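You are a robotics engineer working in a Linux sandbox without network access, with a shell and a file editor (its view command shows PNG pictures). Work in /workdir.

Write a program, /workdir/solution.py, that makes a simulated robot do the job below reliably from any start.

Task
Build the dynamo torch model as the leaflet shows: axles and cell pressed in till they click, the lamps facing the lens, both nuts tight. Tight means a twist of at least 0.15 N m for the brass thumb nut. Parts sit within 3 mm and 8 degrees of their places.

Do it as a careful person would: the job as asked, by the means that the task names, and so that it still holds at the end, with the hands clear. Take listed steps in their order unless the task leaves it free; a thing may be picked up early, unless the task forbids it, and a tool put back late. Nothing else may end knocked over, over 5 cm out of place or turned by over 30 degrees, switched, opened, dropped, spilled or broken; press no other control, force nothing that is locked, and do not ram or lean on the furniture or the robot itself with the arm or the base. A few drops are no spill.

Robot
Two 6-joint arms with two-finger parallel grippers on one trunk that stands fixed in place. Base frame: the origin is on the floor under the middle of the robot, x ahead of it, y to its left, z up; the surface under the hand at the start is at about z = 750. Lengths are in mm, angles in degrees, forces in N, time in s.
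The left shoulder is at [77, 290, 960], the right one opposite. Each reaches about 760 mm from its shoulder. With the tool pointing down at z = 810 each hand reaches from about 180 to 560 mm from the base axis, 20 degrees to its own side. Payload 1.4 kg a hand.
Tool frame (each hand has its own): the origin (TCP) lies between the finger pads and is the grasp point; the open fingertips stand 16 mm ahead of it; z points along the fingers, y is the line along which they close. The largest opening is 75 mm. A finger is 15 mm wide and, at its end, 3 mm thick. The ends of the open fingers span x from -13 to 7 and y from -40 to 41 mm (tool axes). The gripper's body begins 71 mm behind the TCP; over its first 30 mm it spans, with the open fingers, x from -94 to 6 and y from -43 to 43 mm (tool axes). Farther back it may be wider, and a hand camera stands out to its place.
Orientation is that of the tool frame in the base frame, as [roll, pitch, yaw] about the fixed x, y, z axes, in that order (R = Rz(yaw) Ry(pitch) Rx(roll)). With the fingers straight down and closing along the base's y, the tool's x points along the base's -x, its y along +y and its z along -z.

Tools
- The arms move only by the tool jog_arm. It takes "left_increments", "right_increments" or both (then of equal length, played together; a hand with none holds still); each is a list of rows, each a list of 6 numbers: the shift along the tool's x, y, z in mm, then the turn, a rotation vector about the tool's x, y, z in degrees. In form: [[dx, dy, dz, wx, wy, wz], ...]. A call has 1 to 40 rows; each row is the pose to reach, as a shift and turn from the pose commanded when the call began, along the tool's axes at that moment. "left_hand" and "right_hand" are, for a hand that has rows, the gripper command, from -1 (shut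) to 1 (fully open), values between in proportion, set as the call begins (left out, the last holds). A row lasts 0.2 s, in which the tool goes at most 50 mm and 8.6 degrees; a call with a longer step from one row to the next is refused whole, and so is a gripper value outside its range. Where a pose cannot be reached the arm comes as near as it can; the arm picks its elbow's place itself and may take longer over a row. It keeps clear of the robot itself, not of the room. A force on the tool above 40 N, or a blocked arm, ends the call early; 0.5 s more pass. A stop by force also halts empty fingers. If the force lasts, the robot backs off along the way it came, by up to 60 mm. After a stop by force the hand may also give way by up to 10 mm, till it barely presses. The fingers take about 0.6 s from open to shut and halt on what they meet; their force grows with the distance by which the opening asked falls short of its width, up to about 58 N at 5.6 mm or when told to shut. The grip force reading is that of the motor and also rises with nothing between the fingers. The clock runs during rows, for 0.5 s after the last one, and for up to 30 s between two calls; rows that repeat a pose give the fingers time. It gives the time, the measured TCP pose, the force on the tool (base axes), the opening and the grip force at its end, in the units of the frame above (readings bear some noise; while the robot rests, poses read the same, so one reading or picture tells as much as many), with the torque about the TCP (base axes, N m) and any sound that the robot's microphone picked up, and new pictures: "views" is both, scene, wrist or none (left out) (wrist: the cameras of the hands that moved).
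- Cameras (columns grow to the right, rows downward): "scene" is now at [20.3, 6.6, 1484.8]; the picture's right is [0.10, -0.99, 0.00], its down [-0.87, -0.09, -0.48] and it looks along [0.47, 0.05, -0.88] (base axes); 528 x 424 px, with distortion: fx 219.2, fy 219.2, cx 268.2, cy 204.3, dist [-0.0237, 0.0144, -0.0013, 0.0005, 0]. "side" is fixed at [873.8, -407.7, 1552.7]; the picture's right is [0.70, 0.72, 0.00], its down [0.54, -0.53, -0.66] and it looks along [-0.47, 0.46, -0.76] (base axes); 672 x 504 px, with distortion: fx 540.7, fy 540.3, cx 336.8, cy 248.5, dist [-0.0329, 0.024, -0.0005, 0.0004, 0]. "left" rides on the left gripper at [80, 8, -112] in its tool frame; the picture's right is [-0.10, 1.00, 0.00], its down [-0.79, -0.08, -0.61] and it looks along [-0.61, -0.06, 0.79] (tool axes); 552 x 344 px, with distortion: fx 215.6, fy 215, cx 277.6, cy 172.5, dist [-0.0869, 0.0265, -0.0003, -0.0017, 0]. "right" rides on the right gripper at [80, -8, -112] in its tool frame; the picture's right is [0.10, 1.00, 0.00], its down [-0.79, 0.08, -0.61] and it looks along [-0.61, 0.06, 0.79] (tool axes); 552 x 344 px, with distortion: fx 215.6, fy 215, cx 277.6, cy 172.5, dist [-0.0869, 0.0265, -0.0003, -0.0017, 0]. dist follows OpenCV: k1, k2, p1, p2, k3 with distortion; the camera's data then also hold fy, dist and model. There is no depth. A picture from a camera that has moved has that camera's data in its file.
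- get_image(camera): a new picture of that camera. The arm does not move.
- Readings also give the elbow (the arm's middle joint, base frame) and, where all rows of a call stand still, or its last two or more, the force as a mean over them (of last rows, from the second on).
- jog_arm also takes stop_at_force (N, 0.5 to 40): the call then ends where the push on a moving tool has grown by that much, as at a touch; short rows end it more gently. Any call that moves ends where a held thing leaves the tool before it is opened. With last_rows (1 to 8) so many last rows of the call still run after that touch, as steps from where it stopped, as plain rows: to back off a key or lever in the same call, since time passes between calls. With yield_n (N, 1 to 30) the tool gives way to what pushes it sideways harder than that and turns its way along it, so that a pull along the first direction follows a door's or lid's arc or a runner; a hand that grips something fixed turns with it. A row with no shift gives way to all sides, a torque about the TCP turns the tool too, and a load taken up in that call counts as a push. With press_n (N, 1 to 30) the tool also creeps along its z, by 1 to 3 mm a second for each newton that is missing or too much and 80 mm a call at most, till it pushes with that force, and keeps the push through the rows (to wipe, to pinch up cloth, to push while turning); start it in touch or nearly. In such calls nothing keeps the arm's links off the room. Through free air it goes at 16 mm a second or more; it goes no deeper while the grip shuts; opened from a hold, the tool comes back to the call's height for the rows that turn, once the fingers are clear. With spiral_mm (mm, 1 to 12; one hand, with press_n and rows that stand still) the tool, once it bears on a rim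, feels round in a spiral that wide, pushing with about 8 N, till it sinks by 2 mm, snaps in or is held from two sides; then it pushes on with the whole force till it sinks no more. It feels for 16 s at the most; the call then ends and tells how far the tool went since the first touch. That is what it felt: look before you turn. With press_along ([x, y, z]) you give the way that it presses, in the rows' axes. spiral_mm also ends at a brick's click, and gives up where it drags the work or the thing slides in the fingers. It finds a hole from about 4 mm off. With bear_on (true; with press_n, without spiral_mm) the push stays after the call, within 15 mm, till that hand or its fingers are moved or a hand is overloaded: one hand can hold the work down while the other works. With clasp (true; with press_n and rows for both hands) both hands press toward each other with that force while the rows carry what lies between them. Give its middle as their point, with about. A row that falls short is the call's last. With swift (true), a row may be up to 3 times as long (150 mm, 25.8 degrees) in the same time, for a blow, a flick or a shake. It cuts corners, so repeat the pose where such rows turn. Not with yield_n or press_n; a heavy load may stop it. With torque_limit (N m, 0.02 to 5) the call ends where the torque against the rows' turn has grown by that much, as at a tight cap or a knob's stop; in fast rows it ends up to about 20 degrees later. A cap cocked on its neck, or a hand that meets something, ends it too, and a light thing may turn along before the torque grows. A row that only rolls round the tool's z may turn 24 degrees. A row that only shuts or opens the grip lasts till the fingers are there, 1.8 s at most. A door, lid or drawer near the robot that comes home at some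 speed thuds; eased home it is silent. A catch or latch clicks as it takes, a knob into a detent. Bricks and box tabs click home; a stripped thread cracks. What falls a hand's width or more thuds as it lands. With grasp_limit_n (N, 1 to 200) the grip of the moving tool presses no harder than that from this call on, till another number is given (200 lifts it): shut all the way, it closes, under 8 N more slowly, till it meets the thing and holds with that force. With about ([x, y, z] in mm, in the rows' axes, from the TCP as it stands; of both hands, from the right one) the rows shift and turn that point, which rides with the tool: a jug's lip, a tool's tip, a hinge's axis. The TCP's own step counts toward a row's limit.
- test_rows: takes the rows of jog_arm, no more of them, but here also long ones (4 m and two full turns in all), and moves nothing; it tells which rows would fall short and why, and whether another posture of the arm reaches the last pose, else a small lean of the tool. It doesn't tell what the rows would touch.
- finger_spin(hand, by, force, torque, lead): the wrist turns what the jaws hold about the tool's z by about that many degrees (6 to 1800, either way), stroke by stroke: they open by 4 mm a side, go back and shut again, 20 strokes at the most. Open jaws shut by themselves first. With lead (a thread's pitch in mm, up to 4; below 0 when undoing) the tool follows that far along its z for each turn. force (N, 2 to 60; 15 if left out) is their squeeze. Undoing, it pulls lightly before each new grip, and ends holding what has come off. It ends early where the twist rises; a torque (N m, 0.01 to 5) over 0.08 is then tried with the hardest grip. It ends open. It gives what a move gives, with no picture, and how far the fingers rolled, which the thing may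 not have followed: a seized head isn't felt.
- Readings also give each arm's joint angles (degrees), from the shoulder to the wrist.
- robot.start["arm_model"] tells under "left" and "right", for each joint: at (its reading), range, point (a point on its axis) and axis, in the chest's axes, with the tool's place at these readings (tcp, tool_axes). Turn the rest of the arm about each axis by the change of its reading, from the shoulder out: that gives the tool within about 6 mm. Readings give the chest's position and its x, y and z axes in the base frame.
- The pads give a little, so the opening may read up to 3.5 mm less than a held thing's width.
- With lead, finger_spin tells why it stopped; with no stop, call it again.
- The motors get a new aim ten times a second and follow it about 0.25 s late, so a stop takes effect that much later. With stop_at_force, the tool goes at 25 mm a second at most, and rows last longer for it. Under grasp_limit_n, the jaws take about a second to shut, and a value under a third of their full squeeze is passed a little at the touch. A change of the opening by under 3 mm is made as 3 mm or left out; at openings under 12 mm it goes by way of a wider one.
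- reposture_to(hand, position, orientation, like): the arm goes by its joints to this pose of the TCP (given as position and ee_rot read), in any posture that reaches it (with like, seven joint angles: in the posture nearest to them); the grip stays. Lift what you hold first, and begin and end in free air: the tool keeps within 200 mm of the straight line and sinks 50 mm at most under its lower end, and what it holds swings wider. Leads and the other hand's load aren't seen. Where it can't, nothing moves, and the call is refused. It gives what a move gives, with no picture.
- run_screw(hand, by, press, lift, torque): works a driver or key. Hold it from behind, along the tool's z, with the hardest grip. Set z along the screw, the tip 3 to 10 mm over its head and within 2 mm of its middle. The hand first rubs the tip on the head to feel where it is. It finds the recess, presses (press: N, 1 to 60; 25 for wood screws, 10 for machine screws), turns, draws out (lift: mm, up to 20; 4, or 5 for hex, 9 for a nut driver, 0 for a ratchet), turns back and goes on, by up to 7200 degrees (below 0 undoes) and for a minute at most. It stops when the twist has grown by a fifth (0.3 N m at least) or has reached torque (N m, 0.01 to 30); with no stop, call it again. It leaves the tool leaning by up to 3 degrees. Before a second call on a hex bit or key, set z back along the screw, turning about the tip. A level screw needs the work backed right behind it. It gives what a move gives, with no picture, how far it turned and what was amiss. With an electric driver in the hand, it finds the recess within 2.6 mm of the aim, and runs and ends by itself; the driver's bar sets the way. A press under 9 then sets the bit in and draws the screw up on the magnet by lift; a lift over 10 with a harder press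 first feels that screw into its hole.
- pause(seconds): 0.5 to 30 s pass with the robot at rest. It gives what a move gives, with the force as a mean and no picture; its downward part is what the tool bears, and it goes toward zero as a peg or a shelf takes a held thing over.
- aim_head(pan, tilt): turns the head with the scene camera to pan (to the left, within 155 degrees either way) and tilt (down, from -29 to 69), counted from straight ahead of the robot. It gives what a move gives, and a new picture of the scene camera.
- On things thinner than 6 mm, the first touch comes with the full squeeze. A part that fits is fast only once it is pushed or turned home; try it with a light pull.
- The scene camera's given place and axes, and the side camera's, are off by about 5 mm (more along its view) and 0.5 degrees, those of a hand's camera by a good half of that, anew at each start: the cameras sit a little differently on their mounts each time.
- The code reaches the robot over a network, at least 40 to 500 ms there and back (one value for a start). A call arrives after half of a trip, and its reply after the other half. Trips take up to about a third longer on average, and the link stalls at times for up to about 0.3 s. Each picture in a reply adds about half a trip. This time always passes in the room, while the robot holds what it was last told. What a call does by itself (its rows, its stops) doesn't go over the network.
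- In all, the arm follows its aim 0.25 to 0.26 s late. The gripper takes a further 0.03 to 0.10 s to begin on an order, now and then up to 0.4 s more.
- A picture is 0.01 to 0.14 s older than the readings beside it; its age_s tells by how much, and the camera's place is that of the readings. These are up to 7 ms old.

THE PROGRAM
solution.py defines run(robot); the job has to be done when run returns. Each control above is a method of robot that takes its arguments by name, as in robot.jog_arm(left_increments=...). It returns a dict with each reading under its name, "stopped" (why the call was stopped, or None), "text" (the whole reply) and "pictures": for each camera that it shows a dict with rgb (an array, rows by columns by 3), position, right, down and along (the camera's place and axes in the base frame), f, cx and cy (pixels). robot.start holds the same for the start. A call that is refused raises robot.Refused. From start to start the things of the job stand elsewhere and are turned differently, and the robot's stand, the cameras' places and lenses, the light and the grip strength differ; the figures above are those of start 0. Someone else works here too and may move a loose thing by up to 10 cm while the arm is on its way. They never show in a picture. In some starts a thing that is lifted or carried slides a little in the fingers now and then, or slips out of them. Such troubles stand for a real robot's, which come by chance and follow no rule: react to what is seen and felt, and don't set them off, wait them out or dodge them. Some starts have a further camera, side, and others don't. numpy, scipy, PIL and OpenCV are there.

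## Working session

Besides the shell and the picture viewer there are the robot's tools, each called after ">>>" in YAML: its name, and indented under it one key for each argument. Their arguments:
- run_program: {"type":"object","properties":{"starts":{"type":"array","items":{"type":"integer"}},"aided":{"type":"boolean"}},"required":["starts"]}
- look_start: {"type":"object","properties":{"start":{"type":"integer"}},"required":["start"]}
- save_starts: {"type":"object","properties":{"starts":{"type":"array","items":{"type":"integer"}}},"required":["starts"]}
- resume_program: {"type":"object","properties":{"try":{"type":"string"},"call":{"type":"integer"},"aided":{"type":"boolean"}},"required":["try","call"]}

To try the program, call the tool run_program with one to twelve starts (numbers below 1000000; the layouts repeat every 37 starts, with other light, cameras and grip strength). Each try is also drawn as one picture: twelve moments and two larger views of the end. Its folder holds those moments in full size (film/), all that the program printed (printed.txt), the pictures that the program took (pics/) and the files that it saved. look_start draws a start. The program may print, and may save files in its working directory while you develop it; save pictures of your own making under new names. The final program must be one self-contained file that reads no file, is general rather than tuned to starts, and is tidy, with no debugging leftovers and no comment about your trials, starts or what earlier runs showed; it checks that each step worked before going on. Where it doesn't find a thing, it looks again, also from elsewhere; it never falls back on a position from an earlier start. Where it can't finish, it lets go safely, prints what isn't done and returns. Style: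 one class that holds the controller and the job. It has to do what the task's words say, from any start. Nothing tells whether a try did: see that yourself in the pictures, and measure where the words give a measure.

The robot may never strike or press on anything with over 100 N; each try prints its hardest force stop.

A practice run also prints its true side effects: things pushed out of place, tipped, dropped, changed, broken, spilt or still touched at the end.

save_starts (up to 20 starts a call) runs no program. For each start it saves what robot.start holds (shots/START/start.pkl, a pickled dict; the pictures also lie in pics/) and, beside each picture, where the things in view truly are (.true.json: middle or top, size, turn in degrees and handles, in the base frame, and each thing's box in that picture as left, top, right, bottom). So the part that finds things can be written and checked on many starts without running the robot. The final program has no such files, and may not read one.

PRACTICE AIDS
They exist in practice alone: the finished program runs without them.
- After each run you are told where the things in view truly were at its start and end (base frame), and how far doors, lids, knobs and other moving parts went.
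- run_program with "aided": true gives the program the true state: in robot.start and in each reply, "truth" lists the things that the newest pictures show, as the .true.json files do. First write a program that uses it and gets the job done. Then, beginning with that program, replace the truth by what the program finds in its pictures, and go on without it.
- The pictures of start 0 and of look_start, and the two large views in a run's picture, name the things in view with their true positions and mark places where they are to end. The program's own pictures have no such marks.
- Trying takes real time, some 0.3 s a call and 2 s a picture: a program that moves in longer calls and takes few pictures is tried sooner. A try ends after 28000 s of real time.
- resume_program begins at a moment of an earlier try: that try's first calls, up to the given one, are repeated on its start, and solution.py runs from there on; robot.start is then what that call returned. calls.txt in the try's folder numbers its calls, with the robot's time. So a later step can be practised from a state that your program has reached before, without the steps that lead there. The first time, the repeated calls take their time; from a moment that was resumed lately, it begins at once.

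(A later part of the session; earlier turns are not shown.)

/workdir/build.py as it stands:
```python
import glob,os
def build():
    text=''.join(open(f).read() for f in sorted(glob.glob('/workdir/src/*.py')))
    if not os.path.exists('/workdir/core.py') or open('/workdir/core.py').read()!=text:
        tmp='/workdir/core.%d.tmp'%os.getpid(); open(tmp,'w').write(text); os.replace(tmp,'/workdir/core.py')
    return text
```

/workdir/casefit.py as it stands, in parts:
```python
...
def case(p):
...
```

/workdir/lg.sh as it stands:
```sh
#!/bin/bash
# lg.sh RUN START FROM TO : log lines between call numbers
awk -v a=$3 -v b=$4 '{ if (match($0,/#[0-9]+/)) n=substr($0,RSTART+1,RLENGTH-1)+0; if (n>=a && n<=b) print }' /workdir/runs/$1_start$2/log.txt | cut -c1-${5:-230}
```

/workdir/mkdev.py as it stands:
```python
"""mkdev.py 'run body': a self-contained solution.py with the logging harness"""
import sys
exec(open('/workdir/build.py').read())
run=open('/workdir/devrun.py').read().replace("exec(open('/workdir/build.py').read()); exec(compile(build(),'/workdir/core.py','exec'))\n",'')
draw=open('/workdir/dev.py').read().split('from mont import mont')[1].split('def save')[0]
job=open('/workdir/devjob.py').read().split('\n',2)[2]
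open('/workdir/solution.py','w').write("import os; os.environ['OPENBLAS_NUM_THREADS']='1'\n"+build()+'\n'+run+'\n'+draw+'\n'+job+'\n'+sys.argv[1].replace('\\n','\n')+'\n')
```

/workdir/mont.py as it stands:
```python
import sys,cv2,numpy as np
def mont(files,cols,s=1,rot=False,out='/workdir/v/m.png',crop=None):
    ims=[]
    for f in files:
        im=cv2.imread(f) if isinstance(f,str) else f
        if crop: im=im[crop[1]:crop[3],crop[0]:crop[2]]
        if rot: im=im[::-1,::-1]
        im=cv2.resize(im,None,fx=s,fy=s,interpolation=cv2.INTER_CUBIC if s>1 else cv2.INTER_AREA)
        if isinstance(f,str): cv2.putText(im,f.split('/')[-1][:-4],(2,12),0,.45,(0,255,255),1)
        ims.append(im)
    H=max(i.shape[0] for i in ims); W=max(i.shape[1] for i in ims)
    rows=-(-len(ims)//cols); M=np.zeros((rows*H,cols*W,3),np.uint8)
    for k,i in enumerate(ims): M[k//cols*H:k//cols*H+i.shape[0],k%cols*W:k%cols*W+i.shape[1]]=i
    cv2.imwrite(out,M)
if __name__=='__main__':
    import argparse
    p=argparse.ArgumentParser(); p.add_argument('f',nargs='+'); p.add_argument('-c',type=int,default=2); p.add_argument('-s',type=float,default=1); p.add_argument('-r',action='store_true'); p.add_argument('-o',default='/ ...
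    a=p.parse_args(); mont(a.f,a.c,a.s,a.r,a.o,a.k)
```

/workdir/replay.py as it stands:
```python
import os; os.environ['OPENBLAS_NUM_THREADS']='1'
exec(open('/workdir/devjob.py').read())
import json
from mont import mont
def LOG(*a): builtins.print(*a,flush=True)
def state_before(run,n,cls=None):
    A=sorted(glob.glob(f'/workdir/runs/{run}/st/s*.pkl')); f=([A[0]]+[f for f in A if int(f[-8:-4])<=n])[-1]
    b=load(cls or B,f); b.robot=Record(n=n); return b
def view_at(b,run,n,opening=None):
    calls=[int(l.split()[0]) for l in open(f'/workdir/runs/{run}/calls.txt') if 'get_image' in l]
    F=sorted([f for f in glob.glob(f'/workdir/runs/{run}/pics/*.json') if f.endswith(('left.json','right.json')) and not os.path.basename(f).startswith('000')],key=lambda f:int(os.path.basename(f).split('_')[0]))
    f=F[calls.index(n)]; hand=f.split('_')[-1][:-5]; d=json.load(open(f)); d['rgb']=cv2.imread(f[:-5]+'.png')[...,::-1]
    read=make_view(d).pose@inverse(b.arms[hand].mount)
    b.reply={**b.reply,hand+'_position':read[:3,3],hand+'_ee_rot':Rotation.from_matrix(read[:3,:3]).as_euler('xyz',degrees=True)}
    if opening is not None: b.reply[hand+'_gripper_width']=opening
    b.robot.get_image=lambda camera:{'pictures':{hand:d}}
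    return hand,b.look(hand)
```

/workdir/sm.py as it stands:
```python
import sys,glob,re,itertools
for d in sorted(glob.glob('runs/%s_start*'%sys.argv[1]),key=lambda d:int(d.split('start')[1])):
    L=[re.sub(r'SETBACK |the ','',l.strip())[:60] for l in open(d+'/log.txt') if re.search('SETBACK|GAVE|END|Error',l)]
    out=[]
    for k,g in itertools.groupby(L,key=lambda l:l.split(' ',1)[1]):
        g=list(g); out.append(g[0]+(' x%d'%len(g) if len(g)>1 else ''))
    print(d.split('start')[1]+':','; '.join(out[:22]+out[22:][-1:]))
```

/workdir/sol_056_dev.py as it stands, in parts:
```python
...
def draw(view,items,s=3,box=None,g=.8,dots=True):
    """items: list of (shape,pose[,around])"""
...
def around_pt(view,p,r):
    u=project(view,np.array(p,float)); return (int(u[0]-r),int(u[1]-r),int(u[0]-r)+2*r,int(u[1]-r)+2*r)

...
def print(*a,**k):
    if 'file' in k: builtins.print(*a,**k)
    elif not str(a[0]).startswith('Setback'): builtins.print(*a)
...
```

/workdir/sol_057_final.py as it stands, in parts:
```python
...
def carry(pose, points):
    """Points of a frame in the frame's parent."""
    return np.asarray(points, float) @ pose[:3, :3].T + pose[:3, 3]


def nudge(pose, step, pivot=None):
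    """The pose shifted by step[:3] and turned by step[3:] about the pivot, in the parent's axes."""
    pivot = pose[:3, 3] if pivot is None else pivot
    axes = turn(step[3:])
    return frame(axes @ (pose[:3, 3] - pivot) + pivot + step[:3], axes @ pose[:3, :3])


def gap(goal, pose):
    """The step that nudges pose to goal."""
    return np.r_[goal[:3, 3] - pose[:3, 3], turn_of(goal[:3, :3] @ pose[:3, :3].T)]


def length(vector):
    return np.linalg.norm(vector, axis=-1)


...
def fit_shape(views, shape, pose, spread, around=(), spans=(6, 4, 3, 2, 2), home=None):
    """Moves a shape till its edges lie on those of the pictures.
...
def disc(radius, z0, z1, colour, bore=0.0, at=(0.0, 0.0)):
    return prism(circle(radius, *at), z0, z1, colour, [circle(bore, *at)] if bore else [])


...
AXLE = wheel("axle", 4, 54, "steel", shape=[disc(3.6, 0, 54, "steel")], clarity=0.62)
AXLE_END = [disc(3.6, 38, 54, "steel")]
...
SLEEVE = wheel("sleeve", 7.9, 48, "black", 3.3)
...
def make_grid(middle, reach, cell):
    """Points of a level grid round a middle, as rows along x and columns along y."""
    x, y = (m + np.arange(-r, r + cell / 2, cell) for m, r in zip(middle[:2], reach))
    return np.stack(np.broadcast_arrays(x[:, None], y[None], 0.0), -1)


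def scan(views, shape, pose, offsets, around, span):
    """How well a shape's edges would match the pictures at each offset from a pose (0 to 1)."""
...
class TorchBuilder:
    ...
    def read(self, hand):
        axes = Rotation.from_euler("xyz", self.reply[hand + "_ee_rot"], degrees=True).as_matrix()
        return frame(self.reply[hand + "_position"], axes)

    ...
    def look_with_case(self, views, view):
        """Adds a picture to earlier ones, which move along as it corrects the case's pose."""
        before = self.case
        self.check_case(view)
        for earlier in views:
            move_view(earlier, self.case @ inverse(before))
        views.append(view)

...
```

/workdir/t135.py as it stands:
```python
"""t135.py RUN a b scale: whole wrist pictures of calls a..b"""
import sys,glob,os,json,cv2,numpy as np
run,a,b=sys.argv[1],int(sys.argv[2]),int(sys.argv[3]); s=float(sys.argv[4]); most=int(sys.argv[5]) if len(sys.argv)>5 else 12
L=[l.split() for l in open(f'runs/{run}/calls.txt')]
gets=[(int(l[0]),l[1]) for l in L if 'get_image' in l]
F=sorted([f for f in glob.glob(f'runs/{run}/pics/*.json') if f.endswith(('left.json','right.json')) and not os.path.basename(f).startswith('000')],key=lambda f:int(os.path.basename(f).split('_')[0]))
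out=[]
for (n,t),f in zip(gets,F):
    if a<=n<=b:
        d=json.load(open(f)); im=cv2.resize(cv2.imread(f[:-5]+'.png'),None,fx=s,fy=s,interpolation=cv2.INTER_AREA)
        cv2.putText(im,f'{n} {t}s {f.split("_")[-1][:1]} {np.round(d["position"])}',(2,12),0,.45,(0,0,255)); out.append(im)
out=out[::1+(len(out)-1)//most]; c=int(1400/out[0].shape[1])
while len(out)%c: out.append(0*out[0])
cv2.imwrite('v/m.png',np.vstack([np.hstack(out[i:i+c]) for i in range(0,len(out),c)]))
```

View /workdir/v/m.png

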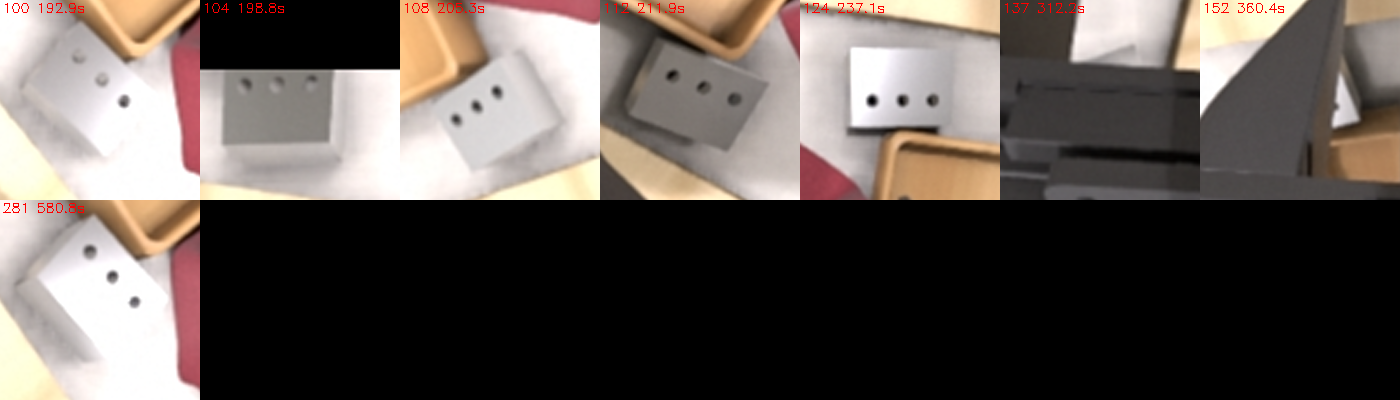

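```bash
cd /workdir && python t135.py 057_start205 770 995 0.62 20
```

```text
(no output)
```

View /workdir/v/m.png

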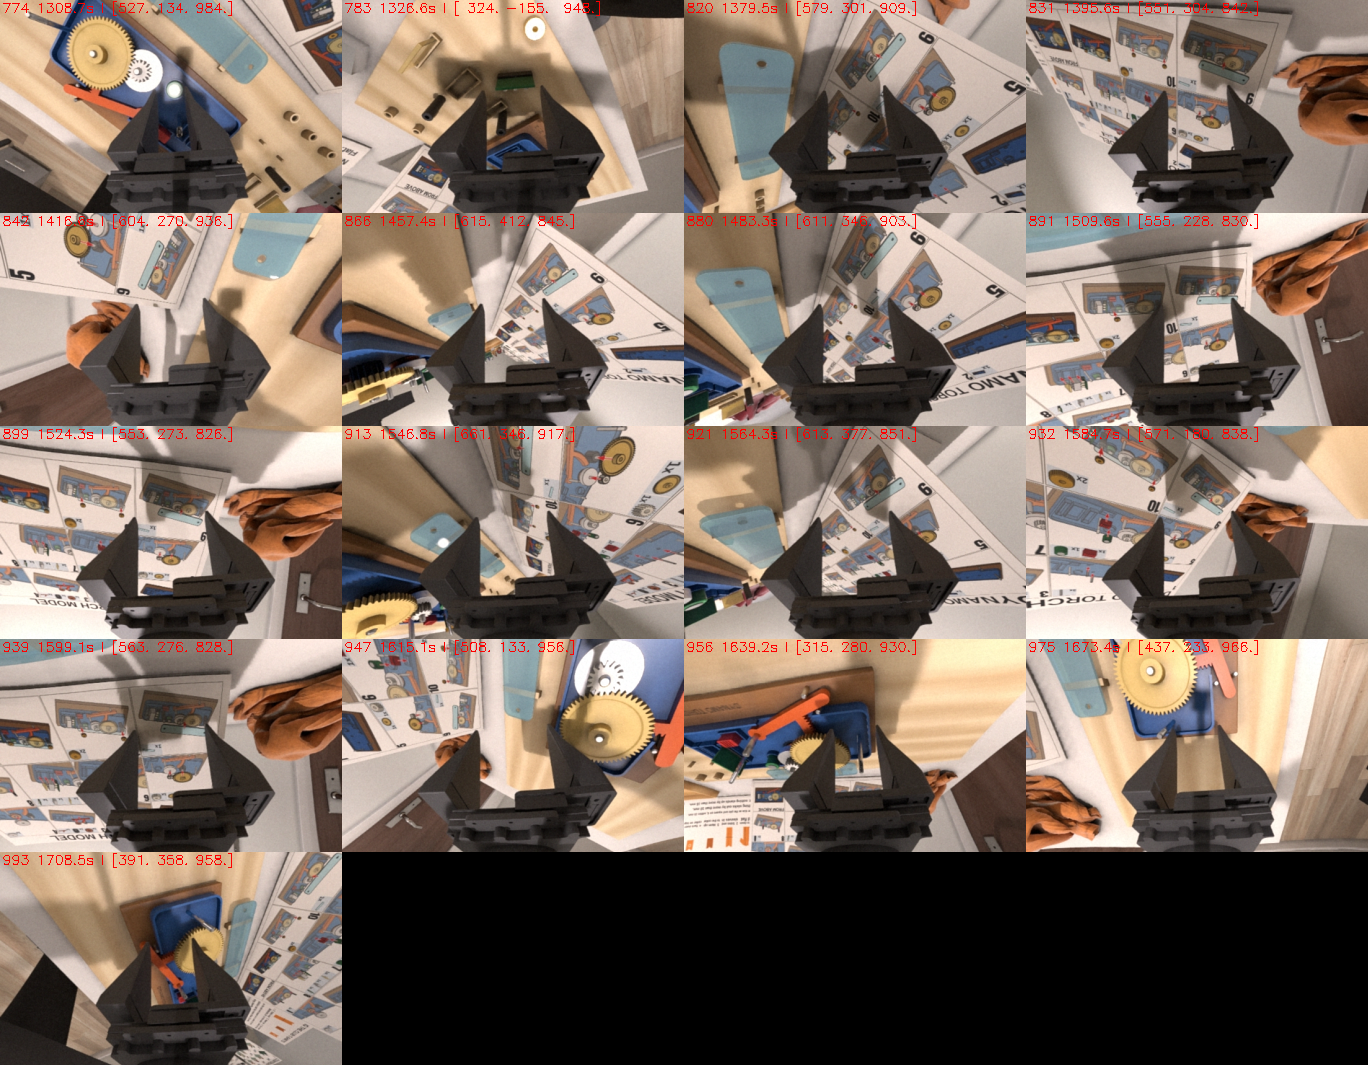

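```bash
cd /workdir && python mkdev.py 'CAP=40\ndef run(robot):\n    b=B(Counting(robot))\n    if START in (205,209): tolerant(b,skip=range(19))\n    elif START==200: tolerant(b,tries=4,skip=range(8,19))\n    else: tolerant(b,tries=14)'
```

```text
(no output)
```

>>> run_program:
  starts: [207,200,205,209]
  aided: true

```text
start 207: the program ran to its end; ended at 1583 s after 1065 calls; force stops 0; side effects: model nut0 is still touched; picture: runs/058_start207/film.png
truly, at the start (base frame, mm): torch model case middle [455.0, 45.0, 805.0], turned -90.0 degrees; toothed lever middle [366.0, 313.0, 765.0], turned -90.0 degrees; black pinion middle [364.0, 407.0, 772.0], turned 146.0 degrees; copper coil middle [297.0, 132.0, 766.0], turned 21.0 degrees; model flywheel middle [458.0, 255.0, 766.0], turned -8.0 degrees; short white pinion middle [586.0, 203.0, 767.0], turned 109.0 degrees; yellow gear middle [616.0, 346.0, 769.0], turned -123.0 degrees; red switch block middle [542.0, -139.0, 770.0], turned 141.0 degrees; lamp board middle [487.0, -143.0, 780.0], turned 77.0 degrees; model reflector middle [381.0, -245.0, 778.0], turned -70.0 degrees; model lens middle [437.0, -295.0, 780.0], turned -90.0 degrees; spacer sleeve middle [488.0, -211.0, 784.0], turned 78.0 degrees; spacer sleeve middle [505.0, -262.0, 784.0], turned 72.0 degrees; clear cover middle [592.0, 45.0, 776.0], turned -90.0 degrees; steel axle middle [587.0, -170.0, 787.0], turned -90.0 degrees; steel axle middle [587.0, -225.0, 787.0], turned -90.0 degrees
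truly, at the end (base frame, mm): torch model case middle [455.0, 45.0, 805.0], turned -90.0 degrees; toothed lever middle [431.0, 83.0, 791.0], turned -90.0 degrees; black pinion middle [472.0, 115.0, 798.0], turned 116.0 degrees; copper coil middle [487.0, 63.0, 792.0], turned -39.0 degrees; model flywheel middle [487.0, 63.0, 803.0], turned -143.0 degrees; short white pinion middle [487.0, 63.0, 816.0], turned 48.0 degrees; yellow gear middle [473.0, 114.0, 819.0], turned -23.0 degrees; red switch block middle [432.0, -13.0, 796.0], turned 90.0 degrees; lamp board middle [467.0, -44.0, 806.0], turned -90.0 degrees; model reflector middle [467.0, -67.0, 804.0], turned -90.0 degrees; model lens middle [467.0, -88.0, 806.0], turned -90.0 degrees; spacer sleeve middle [468.0, 173.0, 810.0], turned -146.0 degrees; spacer sleeve middle [467.0, -17.0, 810.0], turned 128.0 degrees; clear cover middle [468.0, 78.0, 836.0], turned -90.0 degrees; steel axle middle [431.0, 31.0, 805.0], turned 165.0 degrees; steel axle middle [487.0, 63.0, 805.0], turned -45.0 degrees
^^
  File "solution.py", line 2476, in call
    if time.time()>s.until: raise KeyboardInterrupt('wall cap')
                            ^^^^^^^^^^^^^^^^^^^^^^^^^^^^^^^^^^^
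KeyboardInterrupt: wall cap

undone [18]

start 200: the program ran to its end; ended at 1043 s after 638 calls; force stops 0; side effects: none; picture: runs/058_start200/film.png
truly, at the start (base frame, mm): torch model case middle [355.0, 95.0, 805.0], turned -90.0 degrees; toothed lever middle [237.0, 370.0, 765.0], turned 129.0 degrees; black pinion middle [367.0, 435.0, 772.0], turned -90.0 degrees; copper coil middle [198.0, 118.0, 766.0], turned -76.0 degrees; model flywheel middle [498.0, 286.0, 766.0], turned 17.0 degrees; short white pinion middle [394.0, 377.0, 767.0], turned -3.0 degrees; yellow gear middle [467.0, 415.0, 769.0], turned -90.0 degrees; red switch block middle [210.0, -141.0, 770.0], turned -146.0 degrees; lamp board middle [294.0, -127.0, 780.0], turned 27.0 degrees; model reflector middle [437.0, -242.0, 778.0], turned 58.0 degrees; model lens middle [337.0, -245.0, 780.0], turned -90.0 degrees; spacer sleeve middle [388.0, -141.0, 784.0], turned 68.0 degrees; spacer sleeve middle [445.0, -168.0, 784.0], turned 24.0 degrees; clear cover middle [492.0, 95.0, 776.0], turned -90.0 degrees; steel axle middle [487.0, -120.0, 787.0], turned -90.0 degrees; steel axle middle [487.0, -175.0, 787.0], turned -90.0 degrees
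truly, at the end (base frame, mm): torch model case middle [355.0, 95.0, 805.0], turned -90.0 degrees; toothed lever middle [331.0, 133.0, 791.0], turned -91.0 degrees; black pinion middle [372.0, 165.0, 798.0], turned 164.0 degrees; copper coil middle [386.0, 113.0, 792.0], turned 179.0 degrees; model flywheel middle [386.0, 114.0, 803.0], turned -91.0 degrees; short white pinion middle [394.0, 377.0, 767.0], turned -3.0 degrees; yellow gear middle [371.0, 165.0, 819.0], turned 85.0 degrees; red switch block middle [210.0, -141.0, 770.0], turned -146.0 degrees; lamp board middle [294.0, -127.0, 780.0], turned 27.0 degrees; model reflector middle [437.0, -242.0, 778.0], turned 58.0 degrees; model lens middle [337.0, -245.0, 780.0], turned -90.0 degrees; spacer sleeve middle [388.0, -141.0, 784.0], turned 68.0 degrees; spacer sleeve middle [445.0, -168.0, 784.0], turned 24.0 degrees; clear cover middle [492.0, 95.0, 776.0], turned -90.0 degrees; steel axle middle [386.0, 113.0, 805.0], turned 150.0 degrees; steel axle middle [331.0, 80.0, 805.0], turned -95.0 degrees
undone [8, 9, 10, 11, 12, 13, 14, 15, 16, 17, 18]

start 205: the program ran to its end; ended at 311 s after 151 calls; force stops 0; side effects: none; picture: runs/058_start205/film.png
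truly, at the start (base frame, mm): torch model case middle [455.0, 145.0, 805.0], turned -90.0 degrees; toothed lever middle [370.0, 427.0, 765.0], turned -99.0 degrees; black pinion middle [592.0, 546.0, 761.0], turned -4.0 degrees; copper coil middle [304.0, 238.0, 766.0], turned 95.0 degrees; model flywheel middle [581.0, 323.0, 766.0], turned -76.0 degrees; short white pinion middle [508.0, 446.0, 767.0], turned -102.0 degrees; yellow gear middle [592.0, 428.0, 769.0], turned -103.0 degrees; red switch block middle [303.0, -56.0, 770.0], turned 162.0 degrees; lamp board middle [368.0, -88.0, 780.0], turned 57.0 degrees; model reflector middle [531.0, -269.0, 760.0], turned 91.0 degrees; model lens middle [437.0, -195.0, 780.0], turned -90.0 degrees; spacer sleeve middle [428.0, -47.0, 784.0], turned 79.0 degrees; spacer sleeve middle [491.0, -136.0, 784.0], turned -167.0 degrees; clear cover middle [592.0, 145.0, 776.0], turned -90.0 degrees; steel axle middle [587.0, -70.0, 787.0], turned -90.0 degrees; steel axle middle [587.0, -125.0, 787.0], turned -90.0 degrees
truly, at the end (base frame, mm): torch model case middle [455.0, 145.0, 805.0], turned -90.0 degrees; toothed lever middle [370.0, 427.0, 765.0], turned -99.0 degrees; black pinion middle [592.0, 546.0, 761.0], turned -4.0 degrees; copper coil middle [304.0, 238.0, 766.0], turned 95.0 degrees; model flywheel middle [581.0, 323.0, 766.0], turned -76.0 degrees; short white pinion middle [508.0, 446.0, 767.0], turned -102.0 degrees; yellow gear middle [592.0, 428.0, 769.0], turned -103.0 degrees; red switch block middle [303.0, -56.0, 770.0], turned 162.0 degrees; lamp board middle [368.0, -88.0, 780.0], turned 57.0 degrees; model reflector middle [531.0, -269.0, 760.0], turned 91.0 degrees; model lens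 middle [437.0, -195.0, 780.0], turned -90.0 degrees; spacer sleeve middle [428.0, -47.0, 784.0], turned 79.0 degrees; spacer sleeve middle [491.0, -136.0, 784.0], turned -167.0 degrees; clear cover middle [592.0, 145.0, 776.0], turned -90.0 degrees; steel axle middle [587.0, -70.0, 787.0], turned -90.0 degrees; steel axle middle [587.0, -125.0, 787.0], turned -90.0 degrees
undone [0, 1, 2, 3, 4, 5, 6, 7, 8, 9, 10, 11, 12, 13, 14, 15, 16, 17, 18]

start 209: the program ran to its end; ended at 292 s after 147 calls; force stops 0; side effects: none; picture: runs/058_start209/film.png
truly, at the start (base frame, mm): torch model case middle [405.0, 95.0, 805.0], turned -90.0 degrees; toothed lever middle [316.0, 363.0, 765.0], turned -90.0 degrees; black pinion middle [347.0, 469.0, 772.0], turned 21.0 degrees; copper coil middle [245.0, 188.0, 766.0], turned -21.0 degrees; model flywheel middle [560.0, 245.0, 766.0], turned 154.0 degrees; short white pinion middle [469.0, 336.0, 767.0], turned 165.0 degrees; yellow gear middle [517.0, 415.0, 769.0], turned -90.0 degrees; red switch block middle [217.0, -36.0, 757.0], turned -89.0 degrees; lamp board middle [387.0, -119.0, 780.0], turned -90.0 degrees; model reflector middle [448.0, -273.0, 778.0], turned 169.0 degrees; model lens middle [387.0, -245.0, 780.0], turned -90.0 degrees; spacer sleeve middle [444.0, -111.0, 784.0], turned 159.0 degrees; spacer sleeve middle [536.0, -295.0, 774.0], turned -53.0 degrees; clear cover middle [542.0, 95.0, 776.0], turned -90.0 degrees; steel axle middle [537.0, -120.0, 787.0], turned -90.0 degrees; steel axle middle [537.0, -175.0, 787.0], turned -90.0 degrees
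truly, at the end (base frame, mm): torch model case middle [405.0, 95.0, 805.0], turned -90.0 degrees; toothed lever middle [316.0, 363.0, 765.0], turned -90.0 degrees; black pinion middle [347.0, 469.0, 772.0], turned 21.0 degrees; copper coil middle [245.0, 188.0, 766.0], turned -21.0 degrees; model flywheel middle [560.0, 245.0, 766.0], turned 154.0 degrees; short white pinion middle [469.0, 336.0, 767.0], turned 165.0 degrees; yellow gear middle [517.0, 415.0, 769.0], turned -90.0 degrees; red switch block middle [217.0, -36.0, 757.0], turned -89.0 degrees; lamp board middle [387.0, -119.0, 780.0], turned -90.0 degrees; model reflector middle [448.0, -273.0, 778.0], turned 169.0 degrees; model lens middle [387.0, -245.0, 780.0], turned -90.0 degrees; spacer sleeve middle [444.0, -111.0, 784.0], turned 159.0 degrees; spacer sleeve middle [536.0, -295.0, 774.0], turned -53.0 degrees; clear cover middle [542.0, 95.0, 776.0], turned -90.0 degrees; steel axle middle [537.0, -120.0, 787.0], turned -90.0 degrees; steel axle middle [537.0, -175.0, 787.0], turned -90.0 degrees
undone [0, 1, 2, 3, 4, 5, 6, 7, 8, 9, 10, 11, 12, 13, 14, 15, 16, 17, 18]
```

```bash
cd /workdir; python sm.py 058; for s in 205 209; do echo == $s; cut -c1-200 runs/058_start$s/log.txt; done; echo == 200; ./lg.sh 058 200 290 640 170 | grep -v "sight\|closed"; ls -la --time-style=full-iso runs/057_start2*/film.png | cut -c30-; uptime
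```

```text
200: #244 coil is no longer where it was x2; END #638 t1043 cpu73 rss290
205: END #151 t311 cpu47 rss283
207: END #1065 t1583 cpu111 rss287
209: END #147 t292 cpu52 rss292
== 205
found yellow gear [0.75, 0.59, 0.23, 0.2, 0.17, 0.09] m0.75 [599. 425. 770.] t0 flat
   #136 inspected yellow gear m0.78 [597. 425. 771.] t0 flat
found black pinion [0.76, 0.76, 0.67, 0.67, 0.16, 0.13] m0.76 [598. 544. 762.] t90 flat
   #142 inspected black pinion m0.84 [596. 543. 764.] t86 
found reflector [0.74, 0.51, 0.49, 0.45, 0.29, 0.15] m0.74 [ 540. -273.  760.] t90 flat lead 14.3
   #149 inspected reflector m0.65 [ 541. -274.  760.] t90 flat lead 16.0
#149 STOCK missing []
END #151 t311 cpu47 rss283
== 209
holder cover 0.49
found yellow gear [0.73, 0.72, 0.18, 0.17, 0.14, 0.1] m0.73 [520. 412. 769.] t0 flat
   #132 inspected yellow gear m0.96 [519. 413. 768.] t0 flat
found nut [0.72, 0.72, 0.67, 0.66, 0.63, 0.61] m0.72 [ 261. -295.  759.] t42 flat
   #139 inspected nut m0.93 [ 261. -294.  762.] t51 
found nut [0.72, 0.63, 0.61, 0.16, 0.09, 0.08] m0.72 [ 388. -300.  759.] t42 flat
   #145 inspected nut m0.83 [ 385. -304.  757.] t0 flat
#145 STOCK missing []
END #147 t292 cpu52 rss292
== 200
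   #318 pressed [-2.  -0.4  7.1 -0.3  0.5 -0.1] (-0.5, 0.3, 288)
    straight [-1.5  0.2  8.   0.1  0.2 -0.2]
   #327 verify m1.02 [-0.1  0.8 -0.1  0.  -0.2  0. ] [([386.0, 114.0, 792.0], 0)]
05:44 #327 t612 cpu61 STEP 4 black pinion try 0
#327 PLAN black pinion left SEAT merit 6.5 w23 pitch 0 -> 0 tcp [-0.  0.  2.] from [363. 436. 784.] to [370. 163. 810.] cpu 0.2
   #341 lean 0.73 [ 0.65 -1.  ] tilt 1.1 []
   #343 grip 0.47 n35 [ 0.3 -0.3 -0.  -0.  -0.   0. ] slid 0.50 
    peck aim [-0.1  0.   0. ] at [ 0.2 -0.2 -0.2 -0.1] (2.9, 2.4, 350)
    peck aim [-0.4  0.4  0. ] at [-1.3  1.1 -4.1 -0.1] (-0.7, -0.7, 359)
    ENGAGED 1
    slid [ 0.3 -0.5 -0.  -0.1 -0.1  0. ] [1.4, -0.2, 8.0] load 4.1
   #373 pressed [ 0.3 -0.5 -0.  -0.1 -0.1  0. ] (-0.7, -0.7, 359)
    straight [ 0.5 -0.4  0.6 -0.1 -0.1 -0.3]
   #378 verify m0.92 [ 0.   0.1  0.5  0.1 -0.  -0. ] [([372.0, 164.0, 798.0], 0)]
05:46 #378 t684 cpu63 STEP 5 lever try 0
#378 PLAN lever left RELAY1 (direct -inf) merit 5.5 w14 pitch 0 -> 0 tcp [-18.  -6.  22.] from [199. 410. 761.] to [298. 394. 760.] cpu 0.5
   #387 grip 0.64 n110 [ 0.4 -0.4 -0.1  0.   0.1 -0.1] slid 0.67 
   #405 inspected lever m1.07 [309. 341. 765.] t0 flat
#405 PLAN lever left SEAT merit 5.0 w14 pitch 0 -> 0 tcp [-44. -16.  22.] from [298. 393. 760.] to [329.  77. 786.] cpu 0.1
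   #419 lean 0.69 [-0.15  0.14] tilt 0.1 [1]
   #421 grip 0.77 n248 [ 0.6 -0.3 -0.6 -0.1 -0.3 -0. ] slid 0.80 
    peck aim [-0.1  0.   0. ] at [ 1.  -0.9  0.2 -0.2] (1.8, 2.6, 428)
    peck aim [-0.2  0.2 -0. ] at [-0.6  0.8 -3.7  0.1] (-0.8, 0.2, 437)
    ENGAGED 1
    slid [-0.   0.1 -0.4  0.1  0.1 -0. ] [-0.3, -0.6, 5.5] load 4.7
   #451 pressed [-0.   0.1 -0.4  0.1  0.1 -0. ] (-0.8, 0.2, 437)
    straight [-0.9 -0.4  0.2 -0.1 -0.1 -0.3]
   #457 verify m1.15 [-0.5  0.6  1.1  0.1 -0.2 -0.2] [([331.0, 133.0, 791.0], 0)]
05:48 #457 t796 cpu67 STEP 6 flywheel try 0
#457 PLAN flywheel left SEAT merit 5.3 w54 pitch 0 -> 0 tcp [-0.  0. -7.] from [496. 286. 772.] to [385. 110. 809.] cpu 0.2
   #469 case 0.72 [ 1.   2.2 -0.6 -0.2 -0.1  0.3]
   #471 lean 0.73 [-1.31  2.1 ] tilt 2.5 [5]
   #473 grip 0.89 n124 [ 0.1 -0.3  0.2  0.   0.7  0. ] slid 0.91 
    peck aim [ 0.  -0.1  0. ] at [-0.2 -0.1 -0.1 -0. ] (2.4, 2.5, 479)
    peck aim [ 0.4 -0.4 -0. ] at [ 0.8  0.2 -0.1  0. ] (3.0, 3.3, 489)
   #494 lean 0.79 [-1.63  3.7 ] tilt 4.0 [6]
   #496 grip 0.92 n129 [-0.  -0.   0.1 -0.   0.3  0. ] slid 0.92 
    peck aim [-0.7  0.6  0. ] at [-0.3  0.1  0.1 -0. ] (2.8, 3.2, 503)
    peck aim [ 0.7 -1.1 -0. ] at [ 0.4 -1.4  0.1  0. ] (1.9, 2.5, 512)
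   #517 lean 0.77 [-1.07  4.26] tilt 4.3 [6]
   #519 grip 0.72 n100 [ 1.7  0.1  0.3 -0.   0.3  0. ] slid 0.89 [ 0.6 -0.1  2.9  0.   0.6  0. ]
    peck aim [-0.9  0.8  0. ] at [-1.2  0.8  2.7 -0.1] (3.8, 4.2, 526)
    peck aim [ 1.2 -0.9  0. ] at [ 1.8 -0.5  0.4 -0. ] (2.7, 2.7, 535)
   #540 lean 0.81 [-0.64  4.38] tilt 4.5 [6]
   #542 grip 0.89 n125 [ 0.4 -0.  -0.1 -0.  -0.1  0. ] slid 0.89 
    peck aim [-0.4  1.2 -0. ] at [-0.4  1.  -3.6 -0. ] (-1.3, 2.0, 551)
    ENGAGED 0
    slid [ 0.5 -0.4  0.6 -0.  -0.  -0.2] [0.4, -0.4, 4.5] load 4.4
   #561 pressed [ 0.5 -0.4  0.6 -0.  -0.  -0.2] (-1.3, 2.0, 551)
    straight [-0.5 -1.   1.2 -0.  -0.  -0.2]
   #567 verify m1.29 [-0.2  0.9  0.3 -1.1 -0.8  0. ] [([386.0, 114.0, 803.0], 0)]
05:52 #567 t942 cpu71 STEP 7 yellow gear try 0
#567 PLAN yellow gear left SEAT merit 5.6 w22 pitch 0 -> 0 tcp [ 0.  0. 26.] from [464. 415. 760.] to [370. 163. 810.] cpu 0.1
   #578 lean 0.72 [ 2.45 -0.97] tilt 2.7 []
   #580 grip 0.45 n125 [ 0.4 -0.1 -0.1  0.   0.2 -0. ] slid 0.47 
    peck aim [-0.  -0.1  0. ] at [-0.6  0.2 -0.4  0.1] (2.8, 2.5, 587)
    peck aim [ 0.3 -0.4 -0. ] at [ 0.1 -0.9  0.  -0.2] (4.0, 3.3, 597)
   #602 lean 0.71 [ 0.18 -0.53] tilt 0.6 []
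   #604 grip 0.45 n126 [ 0.1 -0.2 -0.1  0.   0.4  0. ] slid 0.47 
    peck aim [ 0.2  0.4 -0. ] at [ 2.5 -0.7  0.1 -0. ] (2.0, 3.2, 612)
    peck aim [ 0.2  0.4 -0. ] at [-0.6  1.6 -3.8  0.1] (-0.7, 0.0, 621)
    ENGAGED 1
    slid [ 0.2 -0.1 -0.3  0.1 -0.   0.2] [0.5, -0.3, 5.0] load 4.1
   #629 pressed [ 0.2 -0.1 -0.3  0.1 -0.   0.2] (-0.7, 0.0, 621)
    straight [-1.1  0.1  0.4  0.3 -0.1 -0.1]
   #636 verify m1.25 [-1.   0.8  0.4  0.8  0.4  0. ] [([371.0, 165.0, 819.0], 0)]
END #638 t1043 cpu73 rss290
920 1970-01-01 00:00:00.000000000 +0000 runs/057_start200/film.png
776 1970-01-01 00:00:00.000000000 +0000 runs/057_start201/film.png
932 1970-01-01 00:00:00.000000000 +0000 runs/057_start202/film.png
908 1970-01-01 00:00:00.000000000 +0000 runs/057_start203/film.png
209 1970-01-01 00:00:00.000000000 +0000 runs/057_start204/film.png
897 1970-01-01 00:00:00.000000000 +0000 runs/057_start205/film.png
470 1970-01-01 00:00:00.000000000 +0000 runs/057_start206/film.png
667 1970-01-01 00:00:00.000000000 +0000 runs/057_start207/film.png
974 1970-01-01 00:00:00.000000000 +0000 runs/057_start208/film.png
296 1970-01-01 00:00:00.000000000 +0000 runs/057_start209/film.png
547 1970-01-01 00:00:00.000000000 +0000 runs/057_start210/film.png
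551 1970-01-01 00:00:00.000000000 +0000 runs/057_start211/film.png
 06:18:45 up 1 day, 20:57,  0 users,  load average: 0.04, 0.10, 0.10
```

```bash
cd /workdir && awk '$1>440 && $1<900 && $4=="get_image"{printf "%s ",$1}' runs/057_start200/calls.txt; echo; cat > t136.py <<'EOF'
exec(open('/workdir/replay.py').read())
b=state_before('058_start209',145)
for p in b.parts:
    if p.kind is SLEEVE: print('209 sleeve',carry(p.pose,p.kind.middle))
b=state_before('058_start200',570); b.note=lambda *a,**k:None
axle=b.steps[0].part; ims=[]
for pair in [(459,461),(484,486),(507,509),(534,536),(609,611),(659,661),(785,787),(858,860)]:
    views=[]
    for n in pair:
        try: hand,v=view_at(b,'057_start200',n,22)
        except ValueError: continue
        v.solids=[]; b.look_with_case(views,v)
    upright,around=b.case@axle.step.seat,[]
    offsets=make_grid((0,0),(22,22),1).reshape(-1,3); offsets[:,2]=np.sqrt(54**2-np.minimum(length(offsets),30)**2)-54
    scores=scan(views,AXLE_END,upright,offsets,around,1.3)
    fits=[]
    for k in np.argsort(-scores)[:40:4]:
        g=nudge(upright,np.r_[0,0,0,np.degrees(np.cross(Z,offsets[k])/54)])
        fits.append(fit_shape(views,[disc(3.6,32,54,'steel')],g,(0.3,0.3,2,2,2,0.01),around,(2,2,2)))
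    f=max(fits,key=lambda f:f.share)
    print(pair,len(views),'scan',offsets[scores.argmax()],'%.2f'%scores.max(),'fit %.2f'%f.share,carry(f.pose,54*Z)-carry(upright,54*Z),'foot',gap(f.pose,upright)[:3])
    for v in views: ims.append(cv2.resize(draw(v,[(AXLE.shape,f.pose,[])],3,around_pt(v,carry(upright,35*Z),40)),(230,230)))
while len(ims)%6: ims.append(0*ims[0])
cv2.imwrite('v/m.png',np.vstack([np.hstack(ims[i:i+6]) for i in range(0,len(ims),6)]))
EOF
python t136.py
```

```text
445 448 459 461 463 482 484 486 507 509 511 532 534 536 558 571 573 575 578 590 592 594 596 598 600 603 609 611 613 634 636 638 657 659 661 678 680 682 704 718 720 722 725 736 738 740 761 763 765 785 787 789 807 809 811 830 844 846 848 851 858 860 862 882 884 886 
209 sleeve [ 532.01 -298.3   773.95]
209 sleeve [ 441.48 -113.8   784.04]
(459, 461) 2 scan [13.  -1.  -1.6] 0.84 fit 0.79 [11.87 -0.08 -0.06] foot [0.02 0.01 1.3 ]
(484, 486) 2 scan [  1.   -20.    -3.85] 0.56 fit 0.50 [13.92  0.77 -2.15] foot [-0.    0.02 -0.35]
(507, 509) 2 scan [15.    1.   -2.13] 0.81 fit 0.85 [14.44  0.22 -1.23] foot [-0.02 -0.02  0.79]
(534, 536) 2 scan [  0.   -16.    -2.42] 0.61 fit 0.54 [ -0.08 -15.53  -2.44] foot [ 0.03 -0.02 -0.16]
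(609, 611) 2 scan [15.    1.   -2.13] 0.77 fit 0.79 [14.69  0.37 -1.03] foot [-0.04  0.02  1.12]
(659, 661) 2 scan [-14.   -11.    -3.02] 0.71 fit 0.55 [-10.45 -16.53  -3.99] foot [ 0.01 -0.01 -0.28]
(785, 787) 2 scan [16.   -2.   -2.46] 0.87 fit 0.81 [15.68 -1.37 -1.6 ] foot [-0.02  0.02  0.81]
(858, 860) 2 scan [17.   -2.   -2.78] 0.83 fit 0.85 [15.82 -1.03 -1.09] foot [-0.01  0.02  1.29]
```

View /workdir/v/m.png

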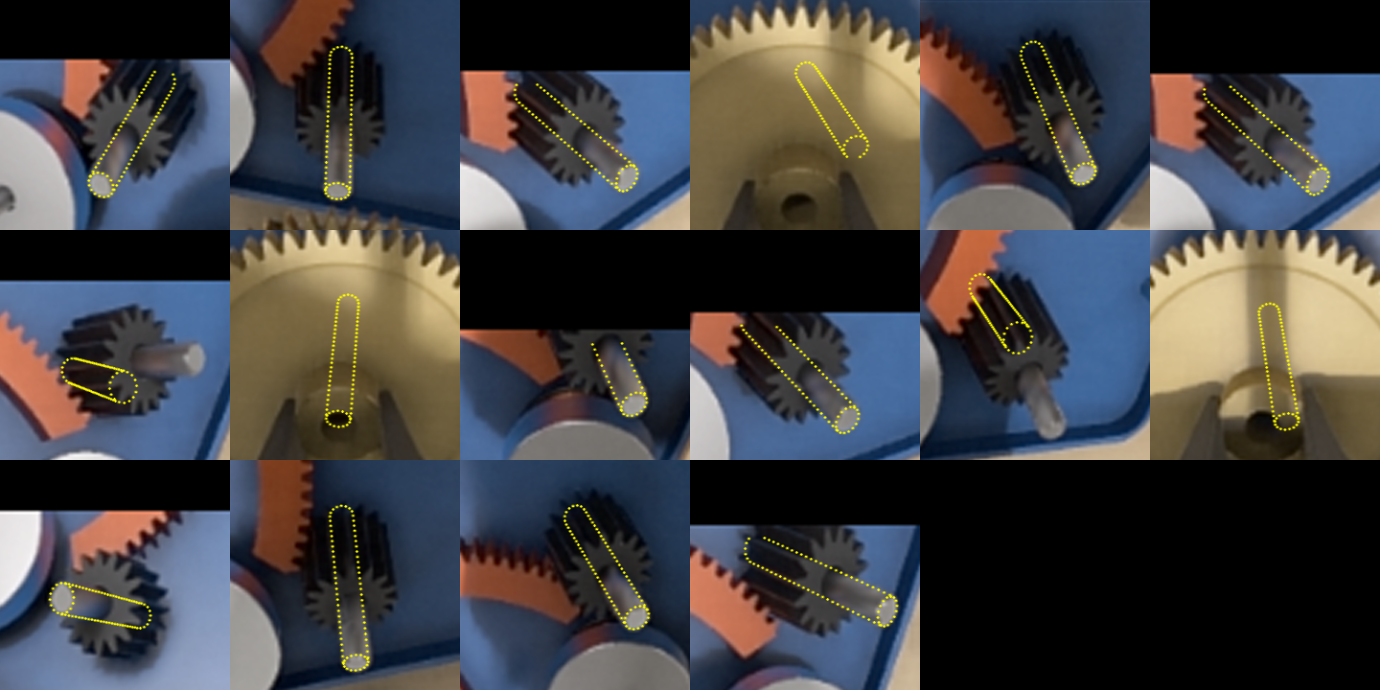

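```bash
cd /workdir && grep -H "pop" runs/0[45]*/log.txt | cut -c1-170 | tail -12; cat > t137.py <<'EOF'
import re,glob,numpy as np,collections
rows=[]
for f in sorted(glob.glob('runs/04[4-9]*/log.txt')+glob.glob('runs/05*/log.txt')):
    L=open(f).read().split('\n'); step=None
    for i,l in enumerate(L):
        m=re.search(r'STEP (\d+)',l)
        if m: step=int(m[1])
        m=re.search(r'#(\d+) lean (\S+) \[\s*(\S+)\s+(\S+)\s*\] tilt (\S+) (.*)',l)
        if m:
            ok=False
            for k in L[i+1:]:
                if ' lean ' in k or 'SETBACK' in k: break
                if 'pressed' in k: ok=True; break
            rows.append((np.hypot(float(m[3]),float(m[4])),float(m[2]),ok,step,f[5:-8],m[1],m[6]))
d=np.array([r[0] for r in rows]); ok=np.array([r[2] for r in rows])
for a,b in ((0,2),(2,4),(4,6),(6,8),(8,10),(10,30)): s=(d>=a)&(d<b); print(a,b,s.sum(),'%.2f'%ok[s].mean())
for r in sorted(rows)[::-1][:22]: print('%.1f'%r[0],*r[1:])
print('share pct',np.percentile([r[1] for r in rows],[1,5,10,50]))
EOF
python t137.py; grep -h "fell short" -B1 runs/05*/log.txt | grep -v SETBACK | grep -v "^--" | cut -c1-220
```

```text
runs/054_start128/log.txt:   #258 jog_arm t510 {} | heard: pop
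0 2 400 0.86
2 4 50 0.62
4 6 14 0.29
6 8 6 0.17
8 10 0 nan
10 30 0 nan
7.8 0.59 False 8 046_start10 355 []
7.6 0.73 True 7 044_start29 850 [8]
6.2 0.39 False 8 046_start17 499 []
6.2 0.63 False 5 056_start164 927 []
6.1 0.41 False 8 046_start17 476 []
6.0 0.56 False 8 044_start23 766 []
5.9 0.62 False 8 046_start17 428 []
5.9 0.53 False 8 046_start5 432 [0]
5.8 0.37 False 8 046_start17 453 []
5.0 0.59 False 8 044_start5 840 [2]
4.9 0.59 False 8 044_start23 679 []
4.9 0.62 True 5 056_start164 946 []
4.5 0.79 True 5 044_start13 552 [5]
4.5 0.81 False 5 050_start104 742 []
4.4 0.81 True 6 058_start200 540 [6]
4.4 0.77 False 6 058_start200 517 [6]
4.4 0.85 False 5 056_start164 697 []
4.2 0.73 True 4 046_start17 244 [6]
4.1 0.73 False 6 046_start0 310 []
4.0 0.79 False 6 058_start200 494 [6]
4.0 0.72 True 7 044_start0 589 [4]
4.0 0.64 False 5 056_start164 718 []
share pct [0.5138 0.61   0.64   0.72  ]
   #248 sight m1.10 [ 1.9 -3.1 -0.  -0.   0.   0. ] [([537.0, -120.0, 787.0], 0)]
   #1261 closed 23.5 56.7
   #250 jog_arm t486 {} | heard: snap
   #346 jog_arm t679 {} | right hand out of reach, approached as far as the arm can: row 22 (row 22: the arm would meet the other arm; short by 19.0 mm and 2.0 degrees)
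   #348 jog_arm t681 {} | right hand out of reach, approached as far as the arm can: row 1 (row 1: the arm would meet the other arm; short by 9.0 mm and 0.0 degrees)
   #350 jog_arm t683 {} | right hand out of reach, approached as far as the arm can: row 1 (row 1: the arm would meet the other arm; short by 10.0 mm and 0.0 degrees)
   #352 jog_arm t686 {} | right hand out of reach, approached as far as the arm can: row 1 (row 1: the arm would meet the other arm; short by 10.0 mm and 0.0 degrees)
   #354 jog_arm t688 {} | right hand out of reach, approached as far as the arm can: row 1 (row 1: the arm would meet the other arm; short by 10.0 mm and 0.0 degrees)
   #356 jog_arm t690 {} | right hand out of reach, approached as far as the arm can: row 1 (row 1: the arm would meet the other arm; short by 10.0 mm and 0.0 degrees)
   #358 jog_arm t692 {} | right hand out of reach, approached as far as the arm can: row 1 (row 1: the arm would meet the other arm; short by 10.0 mm and 0.0 degrees)
   #360 jog_arm t694 {} | right hand out of reach, approached as far as the arm can: row 1 (row 1: the arm would meet the other arm; short by 10.0 mm and 0.0 degrees)
   #362 jog_arm t696 {} | right hand out of reach, approached as far as the arm can: row 1 (row 1: the arm would meet the other arm; short by 10.0 mm and 0.0 degrees)
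   #364 jog_arm t699 {} | right hand out of reach, approached as far as the arm can: row 1 (row 1: the arm would meet the other arm; short by 11.0 mm and 0.0 degrees)
   #366 jog_arm t701 {} | right hand out of reach, approached as far as the arm can: row 1 (row 1: the arm would meet the other arm; short by 10.0 mm and 0.0 degrees)
   #368 jog_arm t703 {} | right hand out of reach, approached as far as the arm can: row 1 (row 1: the arm would meet the other arm; short by 10.0 mm and 0.0 degrees)
   #370 jog_arm t705 {} | right hand out of reach, approached as far as the arm can: row 1 (row 1: the arm would meet the other arm; short by 9.0 mm and 0.0 degrees)
   #372 jog_arm t708 {} | right hand out of reach, approached as far as the arm can: row 1 (row 1: the arm would meet the other arm; short by 10.0 mm and 0.0 degrees)
   #373 jog_arm t714 {} | right hand out of reach, approached as far as the arm can: row 1 (row 1: the arm would meet the other arm; short by 14.0 mm and 7.0 degrees)
   #375 jog_arm t717 {} | right hand out of reach, approached as far as the arm can: row 1 (row 1: the arm would meet the other arm; short by 10.0 mm and 0.0 degrees)
   #377 jog_arm t719 {} | right hand out of reach, approached as far as the arm can: row 1 (row 1: the arm would meet the other arm; short by 10.0 mm and 0.0 degrees)
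   #379 jog_arm t721 {} | right hand out of reach, approached as far as the arm can: row 1 (row 1: the arm would meet the other arm; short by 10.0 mm and 0.0 degrees)
   #381 jog_arm t723 {} | right hand out of reach, approached as far as the arm can: row 1 (row 1: the arm would meet the other arm; short by 10.0 mm and 0.0 degrees)
   #383 jog_arm t726 {} | right hand out of reach, approached as far as the arm can: row 1 (row 1: the arm would meet the other arm; short by 10.0 mm and 0.0 degrees)
   #385 jog_arm t728 {} | right hand out of reach, approached as far as the arm can: row 1 (row 1: the arm would meet the other arm; short by 9.0 mm and 0.0 degrees)
   #387 jog_arm t730 {} | right hand out of reach, approached as far as the arm can: row 1 (row 1: the arm would meet the other arm; short by 10.0 mm and 0.0 degrees)
   #389 jog_arm t732 {} | right hand out of reach, approached as far as the arm can: row 1 (row 1: the arm would meet the other arm; short by 10.0 mm and 0.0 degrees)
   #391 jog_arm t734 {} | right hand out of reach, approached as far as the arm can: row 1 (row 1: the arm would meet the other arm; short by 11.0 mm and 0.0 degrees)
   #393 jog_arm t736 {} | right hand out of reach, approached as far as the arm can: row 1 (row 1: the arm would meet the other arm; short by 10.0 mm and 0.0 degrees)
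   #395 jog_arm t739 {} | right hand out of reach, approached as far as the arm can: row 1 (row 1: the arm would meet the other arm; short by 10.0 mm and 0.0 degrees)
23:01 #1514 t2282 cpu310 STEP 18 nut try 8
   #878 jog_arm t1367 {} | left hand out of reach, approached as far as the arm can: row 22 (row 22: the arm would meet the robot's body; short by 8.0 mm and 0.0 degrees)
   #328 jog_arm t573 {} | left hand out of reach, approached as far as the arm can: row 26 (row 26: the arm would meet the robot's body; short by 23.0 mm and 0.0 degrees)
   #1287 jog_arm t2277 {} | left hand out of reach, approached as far as the arm can: row 18 (row 18: joint 4 at its end (1 is at the shoulder); short by 11.0 mm and 2.0 degrees)
   #375 jog_arm t649 {'stop_at_force': 25} | left hand out of reach, approached as far as the arm can: row 1 (row 1: the arm would meet the robot's body; short by 9.0 mm and 0.0 degrees)
   #386 jog_arm t668 {} | left hand out of reach, approached as far as the arm can: row 12 (row 12: the arm would meet the robot's body; short by 20.0 mm and 0.0 degrees)/workdir/t137.py:16: RuntimeWarning: Mean of empty slice.
  for a,b in ((0,2),(2,4),(4,6),(6,8),(8,10),(10,30)): s=(d>=a)&(d<b); print(a,b,s.sum(),'%.2f'%ok[s].mean())
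numpy/_core/_methods.py:144: RuntimeWarning: invalid value encountered in scalar divide
  ret = ret.dtype.type(ret / rcount)
```

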